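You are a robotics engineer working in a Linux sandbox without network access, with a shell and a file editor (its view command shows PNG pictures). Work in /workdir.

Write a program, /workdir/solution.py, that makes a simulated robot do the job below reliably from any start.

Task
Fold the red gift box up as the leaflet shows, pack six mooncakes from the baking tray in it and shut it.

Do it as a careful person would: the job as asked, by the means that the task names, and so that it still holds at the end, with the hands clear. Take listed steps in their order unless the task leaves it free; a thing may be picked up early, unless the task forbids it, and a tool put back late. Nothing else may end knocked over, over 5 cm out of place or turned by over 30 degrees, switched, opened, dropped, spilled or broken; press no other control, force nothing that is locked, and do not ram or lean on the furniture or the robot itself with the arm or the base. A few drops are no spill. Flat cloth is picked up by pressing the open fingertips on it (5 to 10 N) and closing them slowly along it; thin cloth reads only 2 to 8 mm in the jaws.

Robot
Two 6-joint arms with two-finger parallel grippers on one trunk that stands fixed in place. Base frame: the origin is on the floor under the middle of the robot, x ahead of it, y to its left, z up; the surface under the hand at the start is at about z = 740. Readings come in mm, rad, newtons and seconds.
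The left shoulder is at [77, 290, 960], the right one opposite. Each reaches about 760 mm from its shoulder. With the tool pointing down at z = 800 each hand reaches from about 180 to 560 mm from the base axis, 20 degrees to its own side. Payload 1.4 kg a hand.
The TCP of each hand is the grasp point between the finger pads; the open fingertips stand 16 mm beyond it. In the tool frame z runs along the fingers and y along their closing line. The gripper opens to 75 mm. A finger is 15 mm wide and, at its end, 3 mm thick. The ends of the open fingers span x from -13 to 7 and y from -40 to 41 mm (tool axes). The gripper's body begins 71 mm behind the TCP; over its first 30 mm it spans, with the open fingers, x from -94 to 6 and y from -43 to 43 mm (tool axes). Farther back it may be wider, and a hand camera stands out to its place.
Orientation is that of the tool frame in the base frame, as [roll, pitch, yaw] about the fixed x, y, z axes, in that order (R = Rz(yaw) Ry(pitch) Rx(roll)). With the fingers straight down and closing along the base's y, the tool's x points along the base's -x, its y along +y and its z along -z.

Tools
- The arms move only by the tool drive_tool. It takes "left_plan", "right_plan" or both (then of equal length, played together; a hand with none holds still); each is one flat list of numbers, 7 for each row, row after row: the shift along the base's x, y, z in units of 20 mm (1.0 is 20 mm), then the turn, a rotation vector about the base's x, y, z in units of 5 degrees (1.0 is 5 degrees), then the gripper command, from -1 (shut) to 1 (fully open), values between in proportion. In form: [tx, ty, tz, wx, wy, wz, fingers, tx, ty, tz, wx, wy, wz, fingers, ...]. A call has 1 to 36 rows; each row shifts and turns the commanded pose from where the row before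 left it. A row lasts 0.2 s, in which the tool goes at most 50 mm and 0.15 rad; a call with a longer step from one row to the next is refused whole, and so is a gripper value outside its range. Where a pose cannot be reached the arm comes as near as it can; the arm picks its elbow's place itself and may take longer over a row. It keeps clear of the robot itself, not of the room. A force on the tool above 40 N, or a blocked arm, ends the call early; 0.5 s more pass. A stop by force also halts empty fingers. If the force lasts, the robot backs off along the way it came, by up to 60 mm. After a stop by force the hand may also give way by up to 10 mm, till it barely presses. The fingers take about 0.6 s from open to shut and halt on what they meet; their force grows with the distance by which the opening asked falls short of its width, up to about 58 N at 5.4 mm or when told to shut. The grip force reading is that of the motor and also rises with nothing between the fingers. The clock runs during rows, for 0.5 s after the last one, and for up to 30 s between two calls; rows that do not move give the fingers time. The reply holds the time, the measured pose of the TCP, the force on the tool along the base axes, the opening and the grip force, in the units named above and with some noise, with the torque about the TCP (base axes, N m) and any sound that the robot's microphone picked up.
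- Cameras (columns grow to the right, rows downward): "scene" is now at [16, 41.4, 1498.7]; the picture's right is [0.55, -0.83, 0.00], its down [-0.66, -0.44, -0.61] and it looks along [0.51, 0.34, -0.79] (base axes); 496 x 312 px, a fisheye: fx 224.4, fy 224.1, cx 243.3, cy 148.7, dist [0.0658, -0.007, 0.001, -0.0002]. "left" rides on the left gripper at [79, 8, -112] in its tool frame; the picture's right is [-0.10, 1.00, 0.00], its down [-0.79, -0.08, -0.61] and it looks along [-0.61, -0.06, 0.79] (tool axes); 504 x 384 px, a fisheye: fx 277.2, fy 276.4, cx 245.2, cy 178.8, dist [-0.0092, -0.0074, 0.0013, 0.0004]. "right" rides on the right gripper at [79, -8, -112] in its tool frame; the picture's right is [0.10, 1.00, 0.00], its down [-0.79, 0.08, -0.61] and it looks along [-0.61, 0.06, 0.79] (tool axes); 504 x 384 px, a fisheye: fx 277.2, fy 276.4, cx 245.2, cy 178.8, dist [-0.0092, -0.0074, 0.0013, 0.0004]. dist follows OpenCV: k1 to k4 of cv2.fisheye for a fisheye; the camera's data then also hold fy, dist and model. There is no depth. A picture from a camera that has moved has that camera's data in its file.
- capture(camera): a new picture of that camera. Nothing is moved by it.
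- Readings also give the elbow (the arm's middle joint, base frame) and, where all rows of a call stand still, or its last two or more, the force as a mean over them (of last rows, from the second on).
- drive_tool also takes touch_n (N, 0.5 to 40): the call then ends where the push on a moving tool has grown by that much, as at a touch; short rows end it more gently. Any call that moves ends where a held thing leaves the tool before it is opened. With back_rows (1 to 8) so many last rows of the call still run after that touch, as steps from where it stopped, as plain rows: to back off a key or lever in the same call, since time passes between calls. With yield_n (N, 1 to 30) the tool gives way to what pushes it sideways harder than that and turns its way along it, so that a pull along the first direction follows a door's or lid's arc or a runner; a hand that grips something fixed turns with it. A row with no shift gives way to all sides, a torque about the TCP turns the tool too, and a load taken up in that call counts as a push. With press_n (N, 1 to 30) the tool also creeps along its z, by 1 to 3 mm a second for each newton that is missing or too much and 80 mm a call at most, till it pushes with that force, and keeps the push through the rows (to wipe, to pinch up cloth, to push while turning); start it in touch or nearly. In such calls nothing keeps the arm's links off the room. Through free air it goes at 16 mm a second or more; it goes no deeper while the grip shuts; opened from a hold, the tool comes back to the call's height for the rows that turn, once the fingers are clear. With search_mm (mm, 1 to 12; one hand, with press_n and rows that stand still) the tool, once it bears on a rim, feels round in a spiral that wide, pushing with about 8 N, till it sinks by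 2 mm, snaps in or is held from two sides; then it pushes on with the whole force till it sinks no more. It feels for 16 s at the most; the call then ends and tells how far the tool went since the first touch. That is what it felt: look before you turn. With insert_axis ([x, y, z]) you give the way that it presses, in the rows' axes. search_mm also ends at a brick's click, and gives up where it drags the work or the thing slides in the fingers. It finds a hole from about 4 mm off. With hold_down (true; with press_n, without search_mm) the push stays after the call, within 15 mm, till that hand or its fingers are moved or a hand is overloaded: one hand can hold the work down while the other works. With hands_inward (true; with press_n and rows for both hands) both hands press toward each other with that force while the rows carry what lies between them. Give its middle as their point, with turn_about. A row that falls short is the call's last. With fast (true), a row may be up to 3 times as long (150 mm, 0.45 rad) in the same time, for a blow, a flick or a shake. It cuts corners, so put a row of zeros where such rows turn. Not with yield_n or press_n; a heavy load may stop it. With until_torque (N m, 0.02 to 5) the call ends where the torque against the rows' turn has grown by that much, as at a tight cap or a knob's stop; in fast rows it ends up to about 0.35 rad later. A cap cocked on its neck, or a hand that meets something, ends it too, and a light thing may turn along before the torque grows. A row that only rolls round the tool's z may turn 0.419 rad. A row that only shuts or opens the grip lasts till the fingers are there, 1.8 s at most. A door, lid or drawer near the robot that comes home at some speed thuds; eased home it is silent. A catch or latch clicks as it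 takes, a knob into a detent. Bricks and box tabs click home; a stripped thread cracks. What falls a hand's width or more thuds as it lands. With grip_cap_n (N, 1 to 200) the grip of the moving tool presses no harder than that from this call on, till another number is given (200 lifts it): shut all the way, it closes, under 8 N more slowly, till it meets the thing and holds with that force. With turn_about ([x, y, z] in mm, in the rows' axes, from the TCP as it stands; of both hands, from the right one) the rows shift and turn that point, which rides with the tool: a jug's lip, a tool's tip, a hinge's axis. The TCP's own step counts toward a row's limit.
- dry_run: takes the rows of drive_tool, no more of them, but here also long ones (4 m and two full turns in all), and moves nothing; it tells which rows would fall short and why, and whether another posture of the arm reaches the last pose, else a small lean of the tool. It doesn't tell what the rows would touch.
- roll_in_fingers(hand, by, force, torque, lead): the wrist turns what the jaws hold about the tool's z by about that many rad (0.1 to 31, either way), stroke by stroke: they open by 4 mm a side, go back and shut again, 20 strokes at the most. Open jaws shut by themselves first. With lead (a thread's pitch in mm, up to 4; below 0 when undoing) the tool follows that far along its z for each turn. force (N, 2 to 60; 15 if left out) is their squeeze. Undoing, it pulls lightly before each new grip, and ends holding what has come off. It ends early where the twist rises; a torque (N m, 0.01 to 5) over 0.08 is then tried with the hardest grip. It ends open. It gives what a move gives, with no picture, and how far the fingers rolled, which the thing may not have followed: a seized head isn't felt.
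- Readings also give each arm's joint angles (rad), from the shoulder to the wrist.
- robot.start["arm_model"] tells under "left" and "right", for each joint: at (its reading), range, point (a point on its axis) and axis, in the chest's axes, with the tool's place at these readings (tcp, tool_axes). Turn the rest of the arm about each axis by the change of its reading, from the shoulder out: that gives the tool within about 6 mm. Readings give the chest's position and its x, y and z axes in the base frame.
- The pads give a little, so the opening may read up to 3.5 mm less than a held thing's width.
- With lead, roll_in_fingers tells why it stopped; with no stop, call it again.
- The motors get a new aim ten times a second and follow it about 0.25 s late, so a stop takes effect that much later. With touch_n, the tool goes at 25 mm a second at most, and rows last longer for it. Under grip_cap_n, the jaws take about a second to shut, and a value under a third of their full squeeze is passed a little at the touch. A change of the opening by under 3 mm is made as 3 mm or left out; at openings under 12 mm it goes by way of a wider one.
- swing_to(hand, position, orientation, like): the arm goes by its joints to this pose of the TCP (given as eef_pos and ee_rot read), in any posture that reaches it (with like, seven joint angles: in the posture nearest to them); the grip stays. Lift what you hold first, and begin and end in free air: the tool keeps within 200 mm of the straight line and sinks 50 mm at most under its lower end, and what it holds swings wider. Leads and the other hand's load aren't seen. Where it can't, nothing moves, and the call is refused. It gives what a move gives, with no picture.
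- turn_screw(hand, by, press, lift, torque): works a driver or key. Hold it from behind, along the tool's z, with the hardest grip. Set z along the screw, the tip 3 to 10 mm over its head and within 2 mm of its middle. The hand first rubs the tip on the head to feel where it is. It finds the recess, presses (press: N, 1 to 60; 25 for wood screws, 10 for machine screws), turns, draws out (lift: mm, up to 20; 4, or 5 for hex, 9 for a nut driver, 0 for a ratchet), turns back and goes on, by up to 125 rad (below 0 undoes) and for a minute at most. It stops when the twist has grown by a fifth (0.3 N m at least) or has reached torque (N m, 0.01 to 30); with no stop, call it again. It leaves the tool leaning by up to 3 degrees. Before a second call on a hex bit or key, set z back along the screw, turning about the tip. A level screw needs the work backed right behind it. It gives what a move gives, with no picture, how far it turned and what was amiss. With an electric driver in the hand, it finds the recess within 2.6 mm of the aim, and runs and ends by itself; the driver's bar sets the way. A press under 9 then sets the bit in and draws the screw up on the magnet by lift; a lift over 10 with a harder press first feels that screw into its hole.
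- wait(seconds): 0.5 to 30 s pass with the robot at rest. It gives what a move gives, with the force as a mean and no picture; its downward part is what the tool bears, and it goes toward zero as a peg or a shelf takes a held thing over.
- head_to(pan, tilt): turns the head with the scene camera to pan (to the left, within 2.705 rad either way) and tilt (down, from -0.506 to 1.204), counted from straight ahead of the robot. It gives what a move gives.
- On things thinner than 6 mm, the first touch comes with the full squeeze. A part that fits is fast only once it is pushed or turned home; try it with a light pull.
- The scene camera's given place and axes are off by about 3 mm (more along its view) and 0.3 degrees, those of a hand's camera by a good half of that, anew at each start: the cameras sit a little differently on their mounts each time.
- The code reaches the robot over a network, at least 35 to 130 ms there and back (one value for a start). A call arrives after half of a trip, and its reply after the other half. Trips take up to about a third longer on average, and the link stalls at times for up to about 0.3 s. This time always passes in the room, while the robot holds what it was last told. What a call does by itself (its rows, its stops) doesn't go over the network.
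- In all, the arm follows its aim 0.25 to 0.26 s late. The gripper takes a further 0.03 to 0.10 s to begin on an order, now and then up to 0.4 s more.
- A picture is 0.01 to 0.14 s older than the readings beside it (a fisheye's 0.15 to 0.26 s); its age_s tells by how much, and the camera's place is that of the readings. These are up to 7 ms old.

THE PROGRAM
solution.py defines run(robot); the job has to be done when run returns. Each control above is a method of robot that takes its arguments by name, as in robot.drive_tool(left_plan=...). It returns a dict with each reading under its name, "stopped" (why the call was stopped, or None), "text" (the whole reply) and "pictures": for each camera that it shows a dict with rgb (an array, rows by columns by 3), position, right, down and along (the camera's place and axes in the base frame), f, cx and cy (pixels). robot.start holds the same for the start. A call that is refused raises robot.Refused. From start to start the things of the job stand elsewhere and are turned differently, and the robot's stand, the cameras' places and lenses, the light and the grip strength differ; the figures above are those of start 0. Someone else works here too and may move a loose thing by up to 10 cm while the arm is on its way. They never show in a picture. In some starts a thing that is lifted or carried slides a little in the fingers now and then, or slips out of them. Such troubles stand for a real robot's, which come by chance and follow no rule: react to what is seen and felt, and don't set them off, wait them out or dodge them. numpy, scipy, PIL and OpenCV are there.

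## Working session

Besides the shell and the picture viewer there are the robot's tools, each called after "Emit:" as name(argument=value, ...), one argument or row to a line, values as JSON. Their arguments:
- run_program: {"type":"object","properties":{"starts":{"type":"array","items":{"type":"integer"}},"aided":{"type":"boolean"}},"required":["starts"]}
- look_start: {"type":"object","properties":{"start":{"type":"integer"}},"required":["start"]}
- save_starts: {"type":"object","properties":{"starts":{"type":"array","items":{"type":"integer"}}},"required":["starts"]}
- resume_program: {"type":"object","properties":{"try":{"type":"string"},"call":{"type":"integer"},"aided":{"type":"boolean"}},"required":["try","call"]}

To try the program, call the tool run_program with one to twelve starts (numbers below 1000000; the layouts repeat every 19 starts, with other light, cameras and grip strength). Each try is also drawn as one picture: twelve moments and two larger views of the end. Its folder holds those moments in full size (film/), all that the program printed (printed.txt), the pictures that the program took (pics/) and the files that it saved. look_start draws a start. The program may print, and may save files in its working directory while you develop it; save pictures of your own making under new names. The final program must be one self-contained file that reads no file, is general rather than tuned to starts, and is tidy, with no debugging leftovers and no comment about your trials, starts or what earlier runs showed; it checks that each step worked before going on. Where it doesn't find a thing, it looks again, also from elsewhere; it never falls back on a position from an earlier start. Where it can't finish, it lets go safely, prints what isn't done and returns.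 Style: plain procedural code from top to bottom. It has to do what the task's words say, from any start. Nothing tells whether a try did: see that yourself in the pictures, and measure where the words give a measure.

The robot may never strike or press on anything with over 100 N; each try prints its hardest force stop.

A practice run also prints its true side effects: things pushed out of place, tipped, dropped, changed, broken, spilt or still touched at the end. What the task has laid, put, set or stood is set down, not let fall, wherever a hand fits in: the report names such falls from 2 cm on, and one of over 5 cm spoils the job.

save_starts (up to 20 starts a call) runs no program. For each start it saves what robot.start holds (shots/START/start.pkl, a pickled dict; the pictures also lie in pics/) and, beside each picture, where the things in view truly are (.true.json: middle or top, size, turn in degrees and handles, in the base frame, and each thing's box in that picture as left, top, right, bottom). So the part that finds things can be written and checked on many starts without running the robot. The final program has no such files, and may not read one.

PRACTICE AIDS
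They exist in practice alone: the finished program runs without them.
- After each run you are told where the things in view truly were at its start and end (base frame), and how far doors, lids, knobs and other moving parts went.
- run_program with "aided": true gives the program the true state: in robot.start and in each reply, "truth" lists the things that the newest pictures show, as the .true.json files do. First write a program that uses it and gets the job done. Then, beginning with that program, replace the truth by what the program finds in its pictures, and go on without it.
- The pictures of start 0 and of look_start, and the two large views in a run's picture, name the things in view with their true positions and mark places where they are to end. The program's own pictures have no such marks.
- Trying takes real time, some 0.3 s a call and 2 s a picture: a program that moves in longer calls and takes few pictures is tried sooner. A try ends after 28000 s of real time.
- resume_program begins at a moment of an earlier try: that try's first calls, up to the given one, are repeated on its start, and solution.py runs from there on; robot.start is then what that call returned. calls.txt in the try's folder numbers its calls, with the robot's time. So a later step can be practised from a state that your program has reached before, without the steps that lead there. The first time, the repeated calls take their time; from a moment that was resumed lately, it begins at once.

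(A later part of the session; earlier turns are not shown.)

```bash
cd /workdir/src; cat p7_steps.py
```

```text
# ---------------------------------------------------------------- making a stroke

def go_to_rest(hand):
    if np.linalg.norm(difference(tool_pose(hand), RESTS[hand])) > 25:
        travel(hand, RESTS[hand], 75)


def retreat(hand):
    """Let go, draw the fingers back and take the hand to its rest."""
    tool = tool_pose(hand)
    if hand in S.holding or S.now[hand + "_grip_force"] > 2 and S.now[hand + "_finger_gap"] > 1.5:
        set_opening(hand, min(S.now[hand + "_finger_gap"] + 12, 75))
    if room_from_things(arm_now(hand)[0], {}, ())[0] < 30:
        go(hand, step_to(tool, speed=60), step_to(shifted(tool, 15 * Z - 55 * tool[:3, 2]), speed=70))
    go_to_rest(hand)


GAZE = (0.35, 1.1)


def gaze(pan, tilt):
    if S.gaze != (pan, tilt):
        act("head_to", pan=pan, tilt=tilt)
        S.gaze = pan, tilt


def find_box():
    """With the hands at rest, see where the box is and how it stands; if need be, with the head turned."""
    for pan, tilt in (GAZE, (0.7, 1.0), (0.0, 1.0), GAZE):
        gaze(pan, tilt)
        if look("scene") > 0.7:
            return gaze(*GAZE)
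    raise Failed("the box is not to be seen")


def glance(hand):
    """Look with a hand's camera and, if that leaves doubt, with the head's.  Returns the hand's picture."""
    agreement, view = look(hand), S.view
    if agreement < 0.8:
        look("scene")
    return view


def inspect(hand, target, away, unlike=None):
    """Look at a point with a hand's camera, from a pose that suits the arm and differs from an earlier one."""
    tools = np.tile(np.eye(4), (len(ROTATIONS), 1, 1))
    tools[:, :3, :3], tools[:, :3, 3] = ROTATIONS, target - ROTATIONS @ (-0.45 * away, 0, away)
    index, own, tight, _, q = fitting(hand, step_to(tools, 75), ())
    if not len(index):
        return None
    pick = index[np.argmin(own + 4 * tight + np.abs(q[:, 5]) / 10 + (0 if unlike is None else np.abs(TURNS[unlike, index] - 55) / 3))]
    travel(hand, tools[pick], 75)
    glance(hand)
    return pick


def loose_cakes(view):
    """The cakes in a picture that are not in their slots."""
    box = inverse(box_pose())
    return [foot for foot in find_cakes(view) if all(np.linalg.norm(carry(box, foot)[:2] - spot) > 25 for spot in S.packed)]


def note_loose_cakes(cakes):
    note_cakes({f"cake {i}": foot for i, foot in enumerate(cakes[:CAKES - len(S.packed)])})
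    if len(S.cakes) == CAKES and not any(map(in_box, cakes)):
        note_tray(cakes[:CAKES])


def views_from_elsewhere():
    for pan, tilt in ((-0.1, 1.0), (0.5, 0.8)):
        gaze(pan, tilt)
        yield take_picture("scene")
    for hand in HANDS:
        yield take_picture(hand)
    for hand in HANDS:
        inspect(hand, box_pose()[:3, 3], 150)
        go_to_rest(hand)
        yield S.view


def find_loose_cakes():
    """Find the cakes that are yet to be packed in the last picture; look from elsewhere while some are missing."""
    cakes, views = loose_cakes(S.view), views_from_elsewhere()
    while len(cakes) + len(S.packed) < CAKES and (view := next(views, None)):
        cakes += [foot for foot in loose_cakes(view) if all(np.linalg.norm(foot - known) > 35 for known in cakes)]
    gaze(*GAZE)
    if not cakes and len(S.packed) < CAKES:
        raise Failed("no mooncake is to be seen")
    note_loose_cakes(cakes)


def confirm():
    """Look closely at panels that have moved and were not seen since."""
    for hand in HANDS:
        if S.unseen:
            log('UNSEEN', S.unseen)  #D
            index = list(PANELS).index(min(S.unseen))
            inspect(hand, (placed_panels(S.mean[BOX], S.mean[BENDS])[index] @ PANEL_BLOCKS[index][0])[:3, 3], 110)
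            go_to_rest(hand)
    S.unseen = {}


def check_unchanged(shape):
    """Break off if the box's pose and creases are no longer those that a stroke was planned for."""
    change = S.mean[:len(SHAPE)] - shape
    if np.linalg.norm(change[[0, 1, 5]] * (1, 1, 2)) > 12:
        raise Interrupted("the box has moved")
    unsure = DOUBLE_WALL if bends()["front"] > 78 else ("top",)
    if any(abs(by) > 12 for name, by in zip(CREASES, change[BENDS]) if name in S.worked and name not in unsure):
        raise Interrupted("a panel has moved")


def approach(hand, stroke, looking=True):
    """Take a hand to the start of a stroke and look from there.  Returns the stroke's path as it is after the look."""
    shape = shape_with({})
    travel(hand, stroke()[0].tool, stroke()[0].gap)
    S.view = glance(hand) if looking else S.view
    check_unchanged(shape)
    if not allowed(hand, stroke()):
        raise Interrupted("the arm cannot follow")
    return stroke()


def must_follow(hand, path):
    if not follow(hand, path):
        raise Interrupted("a stroke was cut short")


def back_out(hand, path):
    """Take a hand back along the path by which it came."""
    go(hand, *[step_to(point.tool, point.gap, speed=80) for point in path[-2::-1]])


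def shaken(changes, touched):
    """After a stroke, grow less sure of the box's place and of the creases, most of those that bore the stroke."""
    bearing = [PANELS[name].parent for name in CREASES if name in changes]
    for name, angle in bends().items():
        doubt(name, 6 if name in bearing else 3 if name in touched or abs(angle) > 5 else 0)
    box_may_have_moved(4)
    to_be_seen(changes)


def work_on(creases):
    """Note the creases that a stroke bends, and those that bear it.  Only these are expected to be found changed."""
    S.worked = {name for crease in CREASES if crease in creases for name in (crease, PANELS[crease].parent)}


def carry_out(hand, stroke, hold, touched):
    """Make a stroke while the other hand holds the box, if it takes that; take the hands away and see what came of it."""
    before, held, changes = bends(), {}, {}
    work_on(stroke()[-1].angles)
    try:
        if hold:
            holding = approach(other(hand), hold)
            held = holding[-1].angles
            must_follow(other(hand), holding)
            expect(held, 2)
            box_may_have_moved(3)
        path = approach(hand, stroke, "back" not in held)
        changes = {name: value for name, value in path[-1].angles.items() if name not in held}
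        S.guesses = [changes]
        must_follow(hand, path)
        expect(changes, 8)
        S.guesses = [{name: before[name] for name in changes if name in CREASES}]
    finally:
        expect({name: before[name] for name in held}, 4)
        shaken(changes, touched)
    if hold:
        back_out(other(hand), holding)
    close_up = take_picture(hand)
    go_to_rest(hand)
    go_to_rest(other(hand))
    find_box()
    cakes = loose_cakes(S.view)
    if len(cakes) + len(S.packed) >= CAKES:
        note_loose_cakes(cakes)
    recognise(close_up)
    confirm()


def no_way():
    raise Interrupted("no pose of the hands fits")


def planned(cost, make=no_way):
    """A plan: what it costs, and the function that carries it out."""
    return SimpleNamespace(cost=cost, make=make if np.isfinite(cost) else no_way)


def plan(choices, touched, hold_choices=None):
    """The cost of the best way to make a stroke, and a function that makes it."""
    cost, hand, stroke, hold = choose(choices, ("table", *touched), hold_choices)
    return planned(cost, partial(carry_out, hand, stroke, hold, touched))


# ---------------------------------------------------------------- folding

def plan_side_lift(name):
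    s, far = SIDES[name], other(name) + " side"
    if far in standing_walls():
        return plan_tilt(name + " side", (50, 42))
    rims = [(abs(u) / 20, far, (u, -s * 151.2), s * Y) for u in (0, -45, 45)]
    return plan(lifts(name + " side", rims, 7 if bends()[far] < 6 else 4, 40), list(PANELS),
                holds(18, (0, 126 * s), (0, -2 * s), [(u, 126 * s) for u in (0, -35, 35)]))


def plan_side_sweep(name):
    """A side that lies low is first raised with little overlap.  Its ears end up bent a little outward."""
    s, crease = SIDES[name], name + " side"
    pushes = [((np.clip(1.05 * bends()[crease] - 2, 5, 14), 14), 65, 29, 4, 0)] * int(bends()[crease] < 25) + [((15, 15), 158, 88, 8, 14)]
    ears = {ear: -18 for ear in with_children(crease)[1:] if abs(bends()[ear]) < 20}
    choices = [(cost + abs(u) / 20, stroke) for u in (0, -45, 45)
               for cost, stroke in steered(partial(sweep_path, crease, (u, s * 151.2), -s * Y, pushes, False, ears), ("table", *with_children(crease)))]
    return plan(choices, with_children(crease), holds(20, (0, -66 * s), (0, 2 * s)))


def plan_ear(name, end):
    s, crease = SIDES[name], f"{name} {end} ear"
    e, top, seconds = (-1, 144, 3) if end == "front" else (1, 152, 2)
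    stroke = partial(sweep_path, crease, (e * 123, s * 143), -s * Y, [((34, 28), top, 0.57 * top, 10, seconds)], True, {})
    return plan(steered(stroke, ("table", "floor", crease, end)), ["floor", crease, end], holds(14, (0, -66 * s)) + [(cost + 6, hold) for cost, hold in clamps(8)])


def plan_tilt(crease, tops):
    walls = [wall for wall in standing_walls() if wall != "front" and not S.packed]
    return plan([(cost / 2 + (tops[0] - top) / 2, partial(tilt_path, crease, wall, spot, rot, top))
                 for top in tops for cost, wall, spot, rot in wall_grips(walls, range(-56, 57, 7))], [*walls, "floor"])


def astride_front(path, places):
    """Ways to take a path with the fingers on both sides of the front wall, best at the first of these places."""
    return [(abs(v - places[0]) / 30 + (pitch / 14) ** 2 + (lean / 6) ** 2, partial(path, v, turn(Y, -lean) @ turn(X, pitch) @ pointing(-Z, flip * X)))
            for v in places for pitch in range(-36, 37, 12) for lean in (0, 8, -8) for flip in (1, -1)]


FRONT_TOUCHED = [*with_children("front"), "left front ear", "right front ear", "floor"]


def plan_front_roll():
    return plan(astride_front(lock_path, (0, -28, 28)), FRONT_TOUCHED, clamps(12))


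def plan_front_press():
    """Press on the locked wall over one tab, and the next time over the other."""
    return plan(astride_front(press_path, np.array([55, 40, 20]) * (-1) ** S.setbacks), FRONT_TOUCHED)


def plan_wing_start(name):
    s, wing = SIDES[name], name + " wing"
    return plan([((105 - top) / 4 + ((pitch - 10) / 25) ** 2 + abs(u - 225) / 15,
                  partial(twist_path, wing, wing, (u, s * 111), turn(Z, s * pitch) @ pointing(-s * Y, flip * Z), np.linspace(45, top, 4), 1, 75))
                 for top in (105, 90, 75) for u in (210, 228) for pitch in range(-10, 51, 10) for flip in (1, -1)], with_children("back"))


def plan_wing_sweep(name):
    s, wing = SIDES[name], name + " wing"
    flat = {name: 0 for name in ("back", "lid") if name == "back" or bends()[name] > 6}
    stroke = partial(sweep_path, wing, (200, s * 138.6), -s * Y, [((14, 14), 165, 98, 8, 5)], False, flat)
    spots = [(u, v * s) for u in (145, 185, 225) for v in (-60, -10, 40, 75)]
    return plan(steered(stroke, ("table", wing, "lid")), [wing, "lid"], holds(18, (200, -10 * s), (0, 2 * s), spots, **flat))


def plan_back():
    course = np.linspace(bends()["back"], 90, 7)
    choices = [(6 * slip + (pitch / 20) ** 2 + (225 - u) / 15,
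                partial(twist_path, "back", name + " wing", (u, s * 114), turn(Z, s * pitch) @ pointing(-s * Y, flip * Z), course, 3, 44, slip))
               for name, s in SIDES.items() for u in (205, 225) for pitch in range(-30, 31, 10) for flip in (1, -1) for slip in (0.25, 0.45, 0.65)]
    return plan(choices, with_children("back"), holds(15, (0, 0)) + clamps(8))


def plan_flap():
    grips = [(pitch, v) for pitch in range(-100, 101, 10) for v in ((-68, -30, 30, 68) if abs(pitch) < 40 else (68 * np.sign(pitch),))]
    return plan([((100 - top) / 3 + start / 15,
                  partial(twist_path, "flap", "flap", (288, v), turn(Z, pitch) @ pointing(-X, flip * Z), np.linspace(start, top, 5), 0, 60 + start / 3))
                 for top in (100, 90, 80) for start in (0, 25, 45) for pitch, v in grips for flip in (1, -1)], with_children("back"))


# ---------------------------------------------------------------- moving the box to where the arms can work

def way_cramped(target):
    return max(cramped(on_the_way(target, share)) for share in (0.35, 0.7, 1))


def remoteness(place, target):
    return np.linalg.norm(np.subtract(place, target) * (1, 1, 3))


def plan_shift(target):
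    """Pinch a standing wall and slide the box to the target, or a good part of the way."""
    grips = [(wall, (u, s * 122), -s * Y) for name, s in SIDES.items() for wall in {name + " side"} & set(standing_walls()) for u in (0, -40, 40)]
    grips += [("front", (u, v), X) for v in (0, -60, 60) for u in (-98, -110) if "front" in standing_walls()]
    return plan([((pitch / 18) ** 2 + 60 * (1 - share) + (spot[0] == -110) * 3,
                  partial(shift_path, wall, spot, turn(Z, pitch) @ pointing(inward, flip * Z), tuple(on_the_way(target, share).values())))
                 for wall, spot, inward in grips for pitch in range(-45, 46, 15) for flip in (1, -1) for share in (1, 0.5)],
                [*with_children("front"), "left side", "right side"])


def plan_slide(target):
    """Drag or shove the flat blank nearer to the target."""
    here, choices = box_place(), []
    far = remoteness(here, target)
    for share in (1, 0.5):
        way = np.r_[target[:2] - here[:2], 0] * share * min(1, 120 / far)
        cost = 50 * remoteness(here + way, target) / far + way_cramped(here + way)
        choices += [(cost + (lean / 16) ** 2, partial(drag_path, turn(Z, spin) @ turn(Y, -lean) @ DOWN, way))
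                    for spin in range(0, 360, 20) for lean in range(-24, 37, 12)]
        angle = np.clip(target[2] - here[2], -25, 25) * share
        for u, v in ((-155, 97.7), (-95, 149.2), (215, 138.6), (290, 86.5)) if abs(angle) > 3 else ():
            s = np.sign(angle * (BLANK_MIDDLE[0] - u))
            rim, inward = np.array([u, s * v, 0]), -s * Y
            cost = 50 * remoteness(shoved_place(rim, inward, angle), target) / far + way_cramped(shoved_place(rim, inward, angle))
            choices += [(cost + (pitch / 16) ** 2 + (lean / 16) ** 2,
                         partial(shove_path, rim, inward, turn(X, s * lean) @ turn(inward, pitch) @ pointing(-Z, flip * inward), angle))
                        for pitch in range(-40, 41, 10) for lean in (0, 12, -12, 24, -24) for flip in (1, -1)]
    return plan(choices, list(PANELS))


def cost_if(changes, planner):
    """What a step would cost with these changes to the box."""
    mean = S.mean
    S.mean = np.r_[shape_with(changes), mean[len(SHAPE):]]
    cost, S.mean = planner().cost, mean
    return cost


def plan_ahead(*steps):
    """The cost of the worst of several steps, each given as the changes made till then and its planner."""
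    worst = 0
    for changes, planner in steps:
        worst = max(worst, cost_if(changes, planner)) if np.isfinite(worst) else worst
    return SimpleNamespace(cost=worst, make=lambda: None)


def better_place(planner, places, cost_here):
    """Near one of the places that suit a step, where the box has room and the step costs least; None to stay."""
    near = np.mgrid[-60:61:20, -60:61:20, -20:21:10].reshape(3, -1).T
    spots = np.vstack([place + near for place in places])
    odds = np.concatenate([3 * rank + np.linalg.norm(near * (1, 1, 3), axis=1) / 8 for rank in range(len(places))])
    odds += [remoteness(spot, box_place()) / 40 + cramped(at_place(spot)) + way_cramped(spot) for spot in spots]
    best, found = (cost_here - SHIFT_COST, None), 0
    for _ in range(16):
        pick = odds.argmin()
        if odds[pick] >= best[0] or found == 3:
            break
        cost = cost_if(at_place(spots[pick]), planner)
        found += np.isfinite(cost)
        log('   place', spots[pick], round(odds[pick]), np.round(cost))  #D
        best = min(best, (cost + odds[pick], spots[pick]), key=lambda b: b[0])
        odds += 12 * np.exp(-(np.linalg.norm((spots - spots[pick]) * (1, 1, 3), axis=1) / 35) ** 2)
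        odds[pick] = np.inf
    return best[1]


SHIFT_COST = 25


def make_room_for(planner, places):
    """Plan a step, after moving the box if the arms work much better elsewhere."""
    step, target = planner(), None
    for _ in range(8):
        if target is None or remoteness(target, box_place()) < 15:
            target = better_place(planner, places, step.cost)
        if target is None:
            break
        shift = plan_shift(target) if standing_walls() else plan_slide(target)
        log('MOVE', box_place(), target, step.cost, shift.cost)  #D
        if not np.isfinite(shift.cost):
            break
        shift.make()
        S.guesses = []
        step = planner()
        if step.cost < SHIFT_COST + 15:
            break
    return step


def clear_hands():
    """Take both hands away, the upper one first."""
    for hand in 2 * sorted(HANDS, key=lambda hand: -tool_pose(hand)[2, 3]):
        with suppress(Interrupted):
            retreat(hand)


def attempt(what, planner, places):
    """Make one try at a step, and tell whether it ran to its end.  If not, take the hands away and look afresh."""
    log('=====', what)  #D
    S.guesses = []
    try:
        make_room_for(planner, places).make()
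        return True
    except Interrupted as trouble:
        print(f"Broken off while {what}: {trouble}.")
        log('TROUBLE', trouble)  #D
        clear_hands()
        box_may_have_moved(6)
        find_box()
        with suppress(Interrupted):
            find_loose_cakes()
            confirm()
        return False
```

```bash
cd /workdir/src; cat p8_top.py dev.py
```

```text
# ---------------------------------------------------------------- packing

def plan_cake(name, slot):
    choices, touched = [], ("table", name, "tray", "floor")
    for lean in range(-32, 49, 8):
        rots = np.array([turn(Z, yaw) @ turn(Y, -lean) @ DOWN for yaw in range(0, 360, 10)])
        for hand in HANDS:
            ends = [fitting(hand, over_cake(rots, foot, gap), touched) for foot, gap in ((S.cakes[name], 66), (carry(box_pose(), (*slot, CARD)), 55))]
            firsts, seconds = (index[np.argsort(tight + np.abs(q[:, 4] - 45) / 20)[:3]] for index, _, tight, _, q in ends)
            choices += [((lean / 16) ** 2, partial(cake_path, name, slot, rots[a], rots[b])) for a in firsts for b in seconds]
    cost, hand, stroke, _ = choose(choices, touched)
    return planned(cost, partial(pack_cake, hand, stroke, name, slot))


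def plan_packing(cakes=None, budget=None):
    """The first step of a way to fill the slots in their order, with the farthest cakes first.  A cake that no hand
    can carry to a slot in one go is set down in the box's middle on its way."""
    known, packed, budget = S.cakes, S.packed, budget or [40]
    cakes, box = known if cakes is None else cakes, box_pose()
    spots = {name: carry(inverse(box), foot)[:2] for name, foot in cakes.items()}
    astray = [name for name in cakes if in_box(cakes[name])]

    def free(slot, name):
        return all(np.linalg.norm(np.subtract(slot, spot)) > 50 for spot in packed + [spots[each] for each in spots if each != name])
    moves = [(name, slot) for slot in SLOTS for name in astray or sorted(cakes, key=lambda name: -np.linalg.norm(spots[name])) if free(slot, name)]
    moves = [move for move in moves if astray or move[1] == moves[0][1]]
    moves += [(name, WAYSIDE) for name, _ in moves if not astray and free(WAYSIDE, name)]
    best = planned(np.inf if cakes else 0)
    for name, slot in moves:
        if best.cost < 100 or budget[0] <= 0:
            break
        budget[0] -= 1
        note_cakes(cakes)
        step = plan_cake(name, slot)
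        if np.isfinite(step.cost):
            left = {each: carry(box, (*slot, CARD)) if each == name else foot for each, foot in cakes.items() if each != name or slot == WAYSIDE}
            S.packed = packed + [slot] * (slot != WAYSIDE)
            step.cost = max(step.cost + 5 * (slot == WAYSIDE), min(plan_packing(left, budget).cost, 100 * len(left)))
            S.packed, best = packed, min(best, step, key=lambda each: each.cost)
    note_cakes(known)
    return best


def put_back(hand, path):
    """Carry a cake back along its way and set it down where it was taken."""
    reached = min(range(2, len(path) - 2), key=lambda i: np.linalg.norm(difference(path[i].tool, tool_pose(hand))))
    go(hand, *[step_to(point.tool, speed=70) for point in path[reached:1:-1]])
    open_gently(hand, 62)


def check_packed(view):
    """A cake that is seen to lie off its slot no longer counts as packed."""
    for foot in find_cakes(view):
        spot = carry(inverse(box_pose()), foot)[:2]
        if in_box(foot): log('   in box', spot)  #D
        S.packed = [slot for slot in S.packed if not 9 < np.linalg.norm(spot - slot) < 30]


def pack_cake(hand, stroke, name, slot):
    """Look for the cake from above it, take it, look at the box from above that, and set the cake down."""
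    work_on(())
    approach(hand, stroke)
    seen = min(loose_cakes(S.view), key=lambda foot: np.linalg.norm(foot - S.cakes[name]), default=np.inf)
    if np.linalg.norm(seen - S.cakes[name]) > 12:
        raise Interrupted("the cake has moved")
    S.cakes[name], shape = seen, shape_with({})
    path = stroke()
    try:
        must_follow(hand, path[:-5])
        box_may_have_moved(2)
        glance(hand)
        check_unchanged(shape)
        must_follow(hand, stroke()[-5:])
    except Interrupted:
        if holds_cake(hand):
            put_back(hand, path)
        raise
    S.packed += [slot] * (slot != WAYSIDE)
    box_may_have_moved(2)
    check_packed(glance(hand))
    go_to_rest(hand)
    find_box()
    find_loose_cakes()


# ---------------------------------------------------------------- shutting

LID_TOUCHED = ("table", "flap", "lid", "top", "inner", "front")


def plan_shutting():
    """One hand swings the lid up, and then props the back wall, while the other tucks the flap in."""
    start = [bends()[name] for name in ("back", "lid", "flap")]
    tucks = [(((lean - 28) / 6) ** 2 + (pitch / 20) ** 2, partial(tuck_path, 0, turn(Y, -lean) @ turn(X, pitch) @ pointing(-Z, flip * X), start))
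             for lean in (16, 22, 28) for pitch in range(-40, 41, 10) for flip in (1, -1)]
    ends = {partial(lambda tuck: tuck()[5:], tuck): (cost, tuck) for cost, tuck in tucks if any(review(h, tuck(), LID_TOUCHED) for h in HANDS)}
    cost, hand, end, prop = choose([(cost, end) for end, (cost, _) in ends.items()], LID_TOUCHED, props(0, start[2]))
    waiting = hand and review(hand, ends[end][1]()[:3], LID_TOUCHED)
    if not waiting:
        return planned(np.inf)
    best = (np.inf, None)
    for more, swing in steered(partial(swing_path, 60 * S.arm[other(hand)].side, start), LID_TOUCHED):
        work, last = (review(other(hand), part, LID_TOUCHED) for part in (swing(), swing()[-4:]))
        if work:
            best = min(best, (more + work.penalty + crowding(last.spheres, [s[-1:] for s in waiting.spheres]), swing), key=lambda b: b[0])
    return planned((cost + best[0]) / 2, partial(shut_lid, hand, best[1], ends[end][1], prop))


def shut_lid(hand, swing, tuck, prop):
    helper = other(hand)
    work_on(("lid", "flap"))
    S.guesses = [{"back": back, "lid": lid, "flap": flap} for back, lid, flap in ((40, 5, 55), (50, 20, 60), (50, 35, 75), (70, 45, 75))]
    path = approach(helper, swing)[:-2]
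    must_follow(helper, path)
    expect(path[-1].angles, 5)
    box_may_have_moved(3)
    path = approach(hand, tuck)[:3]
    must_follow(hand, path)
    go(helper, step_to(shifted(S.goal[helper].tool, 50 * Z)))
    expect(path[-1].angles, 5)
    go_to_rest(helper)
    must_follow(hand, tuck()[3:6])
    expect(tuck()[5].angles, 5)
    box_may_have_moved(3)
    propping = approach(helper, prop)
    must_follow(helper, propping)
    must_follow(hand, tuck()[6:])
    expect(tuck()[-1].angles, 5)
    back_out(helper, propping)
    go_to_rest(hand)
    go_to_rest(helper)
    shaken({"lid": 90}, LID_TOUCHED)
    find_box()
    confirm()


def plan_pat():
    return plan([(abs(v) / 20 + (lean / 14) ** 2, partial(pat_path, v, turn(turn(Z, way)[0], lean) @ turn(Z, spin) @ DOWN))
                 for v in (0, -30, 30) for lean in (0, 14, 28) for way in range(0, 360, 60) for spin in range(0, 360, 45)], LID_TOUCHED)


# ---------------------------------------------------------------- the job

# Places of the box (x, y, yaw) at which the arms are at ease with each part of the job.
FOR_SIDES = [(390, 150, 10), (390, 190, 35)]
FOR_EARS = {"back": [(370, 130, 5), (380, 180, 35)], "front": [(400, 130, 5), (405, 180, 35)]}
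FOR_FRONT = [(405, 170, 35), (450, 130, 10)]
FOR_WINGS = {"left": [(345, 120, 0), (360, 190, 20)], "right": [(345, 120, 0), (300, 200, 0), (290, 270, 0)]}
FOR_BACK = [(375, 160, 30), (360, 120, 0)]
FOR_LID = [(385, 150, 38)]
MOST_TRIES = 6


def survey():
    """Find the blank, the leaflet and the cakes, and learn how the hands' readings are off."""
    move({hand: [step_to(RESTS[hand], 75, speed=200)] for hand in HANDS})
    gaze(*GAZE)
    expect(search_box(take_picture("scene")), 12)
    find_box()
    views = [S.view]
    find_loose_cakes()
    look("left")
    foot = find_leaflet(views + [S.view])
    if foot is None:
        gaze(0.9, 0.9)
        foot = find_leaflet(views + [S.view, take_picture("scene")])
        gaze(*GAZE)
    if foot is not None:
        note_leaflet(foot)
    note_table()
    for hand in HANDS:
        first = inspect(hand, box_pose()[:3, 3], 110)
        inspect(hand, box_pose()[:3, 3], 75, first)
        go_to_rest(hand)
    find_box()


def job_step(what, planner, places, measure=lambda: 0, wanted=1, least=0, patience=2):
    """A step is done when its measure has the wanted value.  Once it had that, or after so many tries, the least will do."""
    return SimpleNamespace(what=what, planner=planner, places=places, measure=measure, wanted=wanted, least=least, patience=patience)


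def angle_of(*creases):
    return lambda: sum(bends()[name] for name in creases)


def lid_off_table():
    """The back wall's angle, which matters while a finger has yet to get under a wing."""
    return bends()["back"] if min(bends()[name + " wing"] for name in SIDES) < 20 else np.inf


def job_steps():
    """The steps of the job in their order."""
    lifted = {"left side": 12, "right side": 12}
    sides_ahead = partial(plan_ahead, ({}, partial(plan_side_lift, "left")), ({"left side": 12}, partial(plan_side_lift, "right")),
                          *((lifted, partial(plan_side_sweep, name)) for name in SIDES))
    steps = [job_step("making room for the sides", sides_ahead, FOR_SIDES, patience=1)]
    steps += [job_step(f"lifting the {name} side", partial(plan_side_lift, name), FOR_SIDES, angle_of(name + " side"), 7, 5) for name in SIDES]
    steps += [job_step(f"folding the {name} side up", partial(plan_side_sweep, name), FOR_SIDES, angle_of(name + " side"), 82, 55, 2) for name in SIDES]
    steps += [job_step(f"folding the {name} {end} ear in", partial(plan_ear, name, end), FOR_EARS[end], angle_of(f"{name} {end} ear"), 68, 55, 3)
              for end in ("back", "front") for name in SIDES]
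    steps += [job_step("starting the front wall", partial(plan_tilt, "front", (68, 60)), FOR_FRONT, angle_of("front"), 16, 12),
              job_step("rolling the front wall over the ears", plan_front_roll, FOR_FRONT, angle_of("front"), 78, 78),
              job_step("pressing the tabs home", plan_front_press, FOR_FRONT, lambda: S.clicks, 2, 0, 5),
              job_step("starting the back wall", partial(plan_tilt, "back", (66, 58, 50, 42)), FOR_BACK, lid_off_table, 5, 3, 3)]
    for name in SIDES:
        steps += [job_step(f"starting the {name} wing", partial(plan_wing_start, name), FOR_WINGS[name], angle_of(name + " wing"), 25, 20),
                  job_step(f"folding the {name} wing", partial(plan_wing_sweep, name), FOR_WINGS[name], angle_of(name + " wing"), 90, 75, 3)]
    steps += [job_step("raising the back wall", plan_back, FOR_BACK, angle_of("back"), 26, 20, 3),
              job_step("folding the flap", plan_flap, FOR_LID, angle_of("flap"), 35, 26, 3),
              job_step("making room for the cakes", partial(plan_ahead, ({}, plan_shutting), ({}, plan_packing)), FOR_LID, patience=1)]
    steps += [job_step(f"packing mooncake {count}", plan_packing, FOR_LID, lambda: len(S.packed), count, count) for count in range(1, CAKES + 1)]
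    return steps + [job_step("shutting the lid", plan_shutting, FOR_LID, lambda: min(bends()["back"], bends()["lid"]), 70, 70),
                    job_step("pressing the lid down", plan_pat, FOR_LID, angle_of("back", "lid"), 174, 165)]


def first_undone(steps):
    """The first step that is not done as the box now is."""
    for step in steps:
        content = step.what in S.finished or S.tries[step.what] >= step.patience
        if step.measure() < (step.least if content else step.wanted):
            return step
        if step.what not in S.finished: S.finished.add(step.what); checkpoint(step.what)  #D
        S.finished.add(step.what)
    return None


def work_through(steps):
    """Do the steps, going back to an earlier one whenever its work has come undone."""
    while step := first_undone(steps):
        S.setbacks = int(np.ceil(S.tries[step.what]))
        if S.tries[step.what] >= MOST_TRIES:
            raise Failed(f"{step.what} did not work")
        if step.what == STOP_AT: return  #D
        S.clicks *= int(bends()["front"] > 70)
        S.tries[step.what] += 1 if attempt(step.what, step.planner, step.places) else 0.6


def run(robot):
    begin(robot)
    steps = job_steps()
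    try:
        survey()
        work_through(steps)
        print("The box is folded, packed with six mooncakes and shut.")
    except (Failed, Interrupted) as trouble:
        clear_hands()
        print(f"Stopped: {trouble}.  Not done:", ", ".join(step.what for step in steps[steps.index(first_undone(steps) or steps[-1]):]))

# ---------------------------------------------------------------- development only
import pickle, os, time, traceback
np.set_printoptions(precision=1, suppress=True, linewidth=220)
LOG = open('log.txt', 'w')
TRUE_NAMES = {'front wall': 'front', 'wall top': 'top', 'inner wall': 'inner', 'back wall': 'back', 'lid': 'lid', 'left lid wing': 'left wing', 'right lid wing': 'right wing'}
def log(*a):
    print(*a, file=LOG, flush=True)
def truth(reply=None):
    out = {}
    for t in (reply or S.last).get('truth', []):
        n = t['name']
        if n == 'red gift box': out['box'] = (*t['centre'], t['yaw'] + 90, t['tilt'])
        elif n.startswith('red gift box ') and 'now' in t:
            n = n[13:]; n = TRUE_NAMES.get(n, n)
            out[n if n in CREASES else 'flap'] = t['now']
    return out
def short(n): return ''.join(w[0] for w in n.split()) if ' ' in n else n
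def tstr(t=None):
    t = t or truth()
    return ' '.join(f"{short(k)}={np.round(v).astype(int)}" for k, v in t.items() if k == 'box' or abs(v - (S.seen.get(k, 0))) >= 1.5 or (S.goal['left'] and k in S.goal['left'].angles) or (S.goal['right'] and k in S.goal['right'].angles))
S.calls = 0; S.seen = {}; S.stepwise = 0; S.marks = 0; S.last = {}
def notes(a): return [l[:120] for l in a['text'].split('\n') if not l.startswith(('stops so far', 'time', 'left_', 'right_', 'chest', 'head pan', 'left joints', 'right joints')) and l.strip()]
def trace(kind, a, b):
    if kind == 'drive':
        B = inverse(box_pose())
        for h in b:
            tip = carry(B @ tool_pose(h), TIP * Z); g = S.goal[h]
            e = tip - carry(B @ g.tool, TIP * Z) if g else 0
            log(f"#{S.calls} t={a['time']:.0f} {h[0]} tip", tip, 'e', e, [round(v) for k, v in g.angles.items() if k in CREASES] if g else '', 'F', B[:3, :3] @ a[h + '_contact_force'], 'gap', a[h + '_finger_gap'], a[h + '_grip_force'], a['stopped'] or '', '|', tstr(), notes(a) or '')
    elif kind == 'picture':
        b.call = S.calls; b.truth = truth(a); b.cakes = [t['centre'] for t in a.get('truth', []) if t['name'] == 'mooncake']
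        pickle.dump(({k: v for k, v in vars(b).items() if k not in ('smooth', 'red', 'warm', 'rgb', 'hidden')}, np.packbits(b.hidden), S.mean, S.cov.astype(np.float32), cv2.imencode('.png', b.rgb)[1]), open(f'w{S.calls:03d}_{b.name}.pkl', 'wb'))
    elif kind == 'seen':
        fit, view = a, b; t = view.truth
        im = cv2.resize(view.rgb[:, :, ::-1], None, fx=2, fy=2, interpolation=cv2.INTER_CUBIC)
        cs, _ = cv2.findContours(view.hidden.astype(np.uint8), cv2.RETR_LIST, cv2.CHAIN_APPROX_NONE)
        cv2.drawContours(im, [c * 2 for c in cs], -1, (200, 100, 0), 1)
        if fit is not None:
            for p, ok in zip(fit.pixels, fit.agree): cv2.circle(im, tuple(np.round(2 * p + .5).astype(int)), 1, (0, 255, 0) if ok else (255, 0, 255), -1)
            off = ' '.join(f'{short(k)}={v:.0f}/{t[k]:.0f}' for k, v in bends().items() if k in t and abs(v - t[k]) > 4)
            log(f"#{view.call} look {view.name} n={len(fit.agree)} ok={fit.agree.mean():.2f} chi={fit.surprise:.0f} mis={misfit(view, S.mean):.0f} box", box_place(), 'err', box_place() - np.array(t['box'])[[0, 1, 3]] if 'box' in t else '', 'OFF ' + off if off else '', '|', tstr(t).partition(']')[2] if t else '')
            if view.name == 'scene': S.seen.update(t)
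        cv2.putText(im, f'#{view.call}', (5, 25), 0, .8, (0, 255, 255), 2)
        cv2.imwrite(f'v{view.call:03d}_{view.name}.jpg', im)
def checkpoint(what):
    S.marks += 1
    pickle.dump({k: v for k, v in vars(S).items() if k not in ('robot', 'view', 'blocks', 'goal')}, open(f'state_{S.calls}.pkl', 'wb'))
    log('DONE', what, 'call', S.calls, 't', round(S.now['time']), '|', ' '.join(f'{short(k)}={v:.0f}' for k, v in S.seen.items() if k != 'box' and abs(v) > 2))
def load_state(robot, path):
    S.unseen, S.finished, S.tries, S.guesses, S.holding, S.worked = {}, set(), Counter(), [], set(), set(CREASES); vars(S).update(pickle.load(open(path, 'rb'))); S.robot = robot; S.blocks = {}; S.goal = {h: None for h in HANDS}
def show(best):
    c,h,st,ho=best
    if h is None: return 'NONE'
    d=lambda r: f"z{np.round(r[:,2],1)}x{np.round(r[:,0],1)}"
    rot=box_pose()[:3,:3].T@st()[2].tool[:3,:3]
    rim=[tuple(map(int,a)) for a in st.args if isinstance(a,tuple) and len(a)==2 and not isinstance(a[0],str)]
    return f"{c:4.0f} {st.func.__name__[:-5]} {h[0]} {rim[0] if rim else ''} {d(rot)}" + (f" hold {ho.args[:1+(ho.func is clamp_path)]} {d(ho.args[1+(ho.func is clamp_path)])}" if ho else '')
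_carry_out = carry_out
def carry_out(hand, stroke, hold, touched):
    log('PLAN', show((0, hand, stroke, hold))); _carry_out(hand, stroke, hold, touched)
def peek(cam='scene'):
    ask('capture', camera=cam); log('peek', tstr())
def run(robot):
    global STOP_AT
    try:
        import json
        if robot.start['time'] > 0:
            path, STOP_AT, stepwise, done = min(json.load(open('/workdir/tmp/resume.json')).items(), key=lambda e: abs(float(e[0]) - robot.start['time']))[1]
            load_state(robot, path); S.stepwise = stepwise
            for step in job_steps()[:done]: S.finished.add(step.what)
            S.tries = Counter(); [doubt(n, 0) for n in CREASES]
        else:
            begin(robot); survey()
        work_through(job_steps())
        log('FINISHED')
    except Exception: log(traceback.format_exc()[-700:]); log('FAILED'); clear_hands()
STOP_AT = None
```

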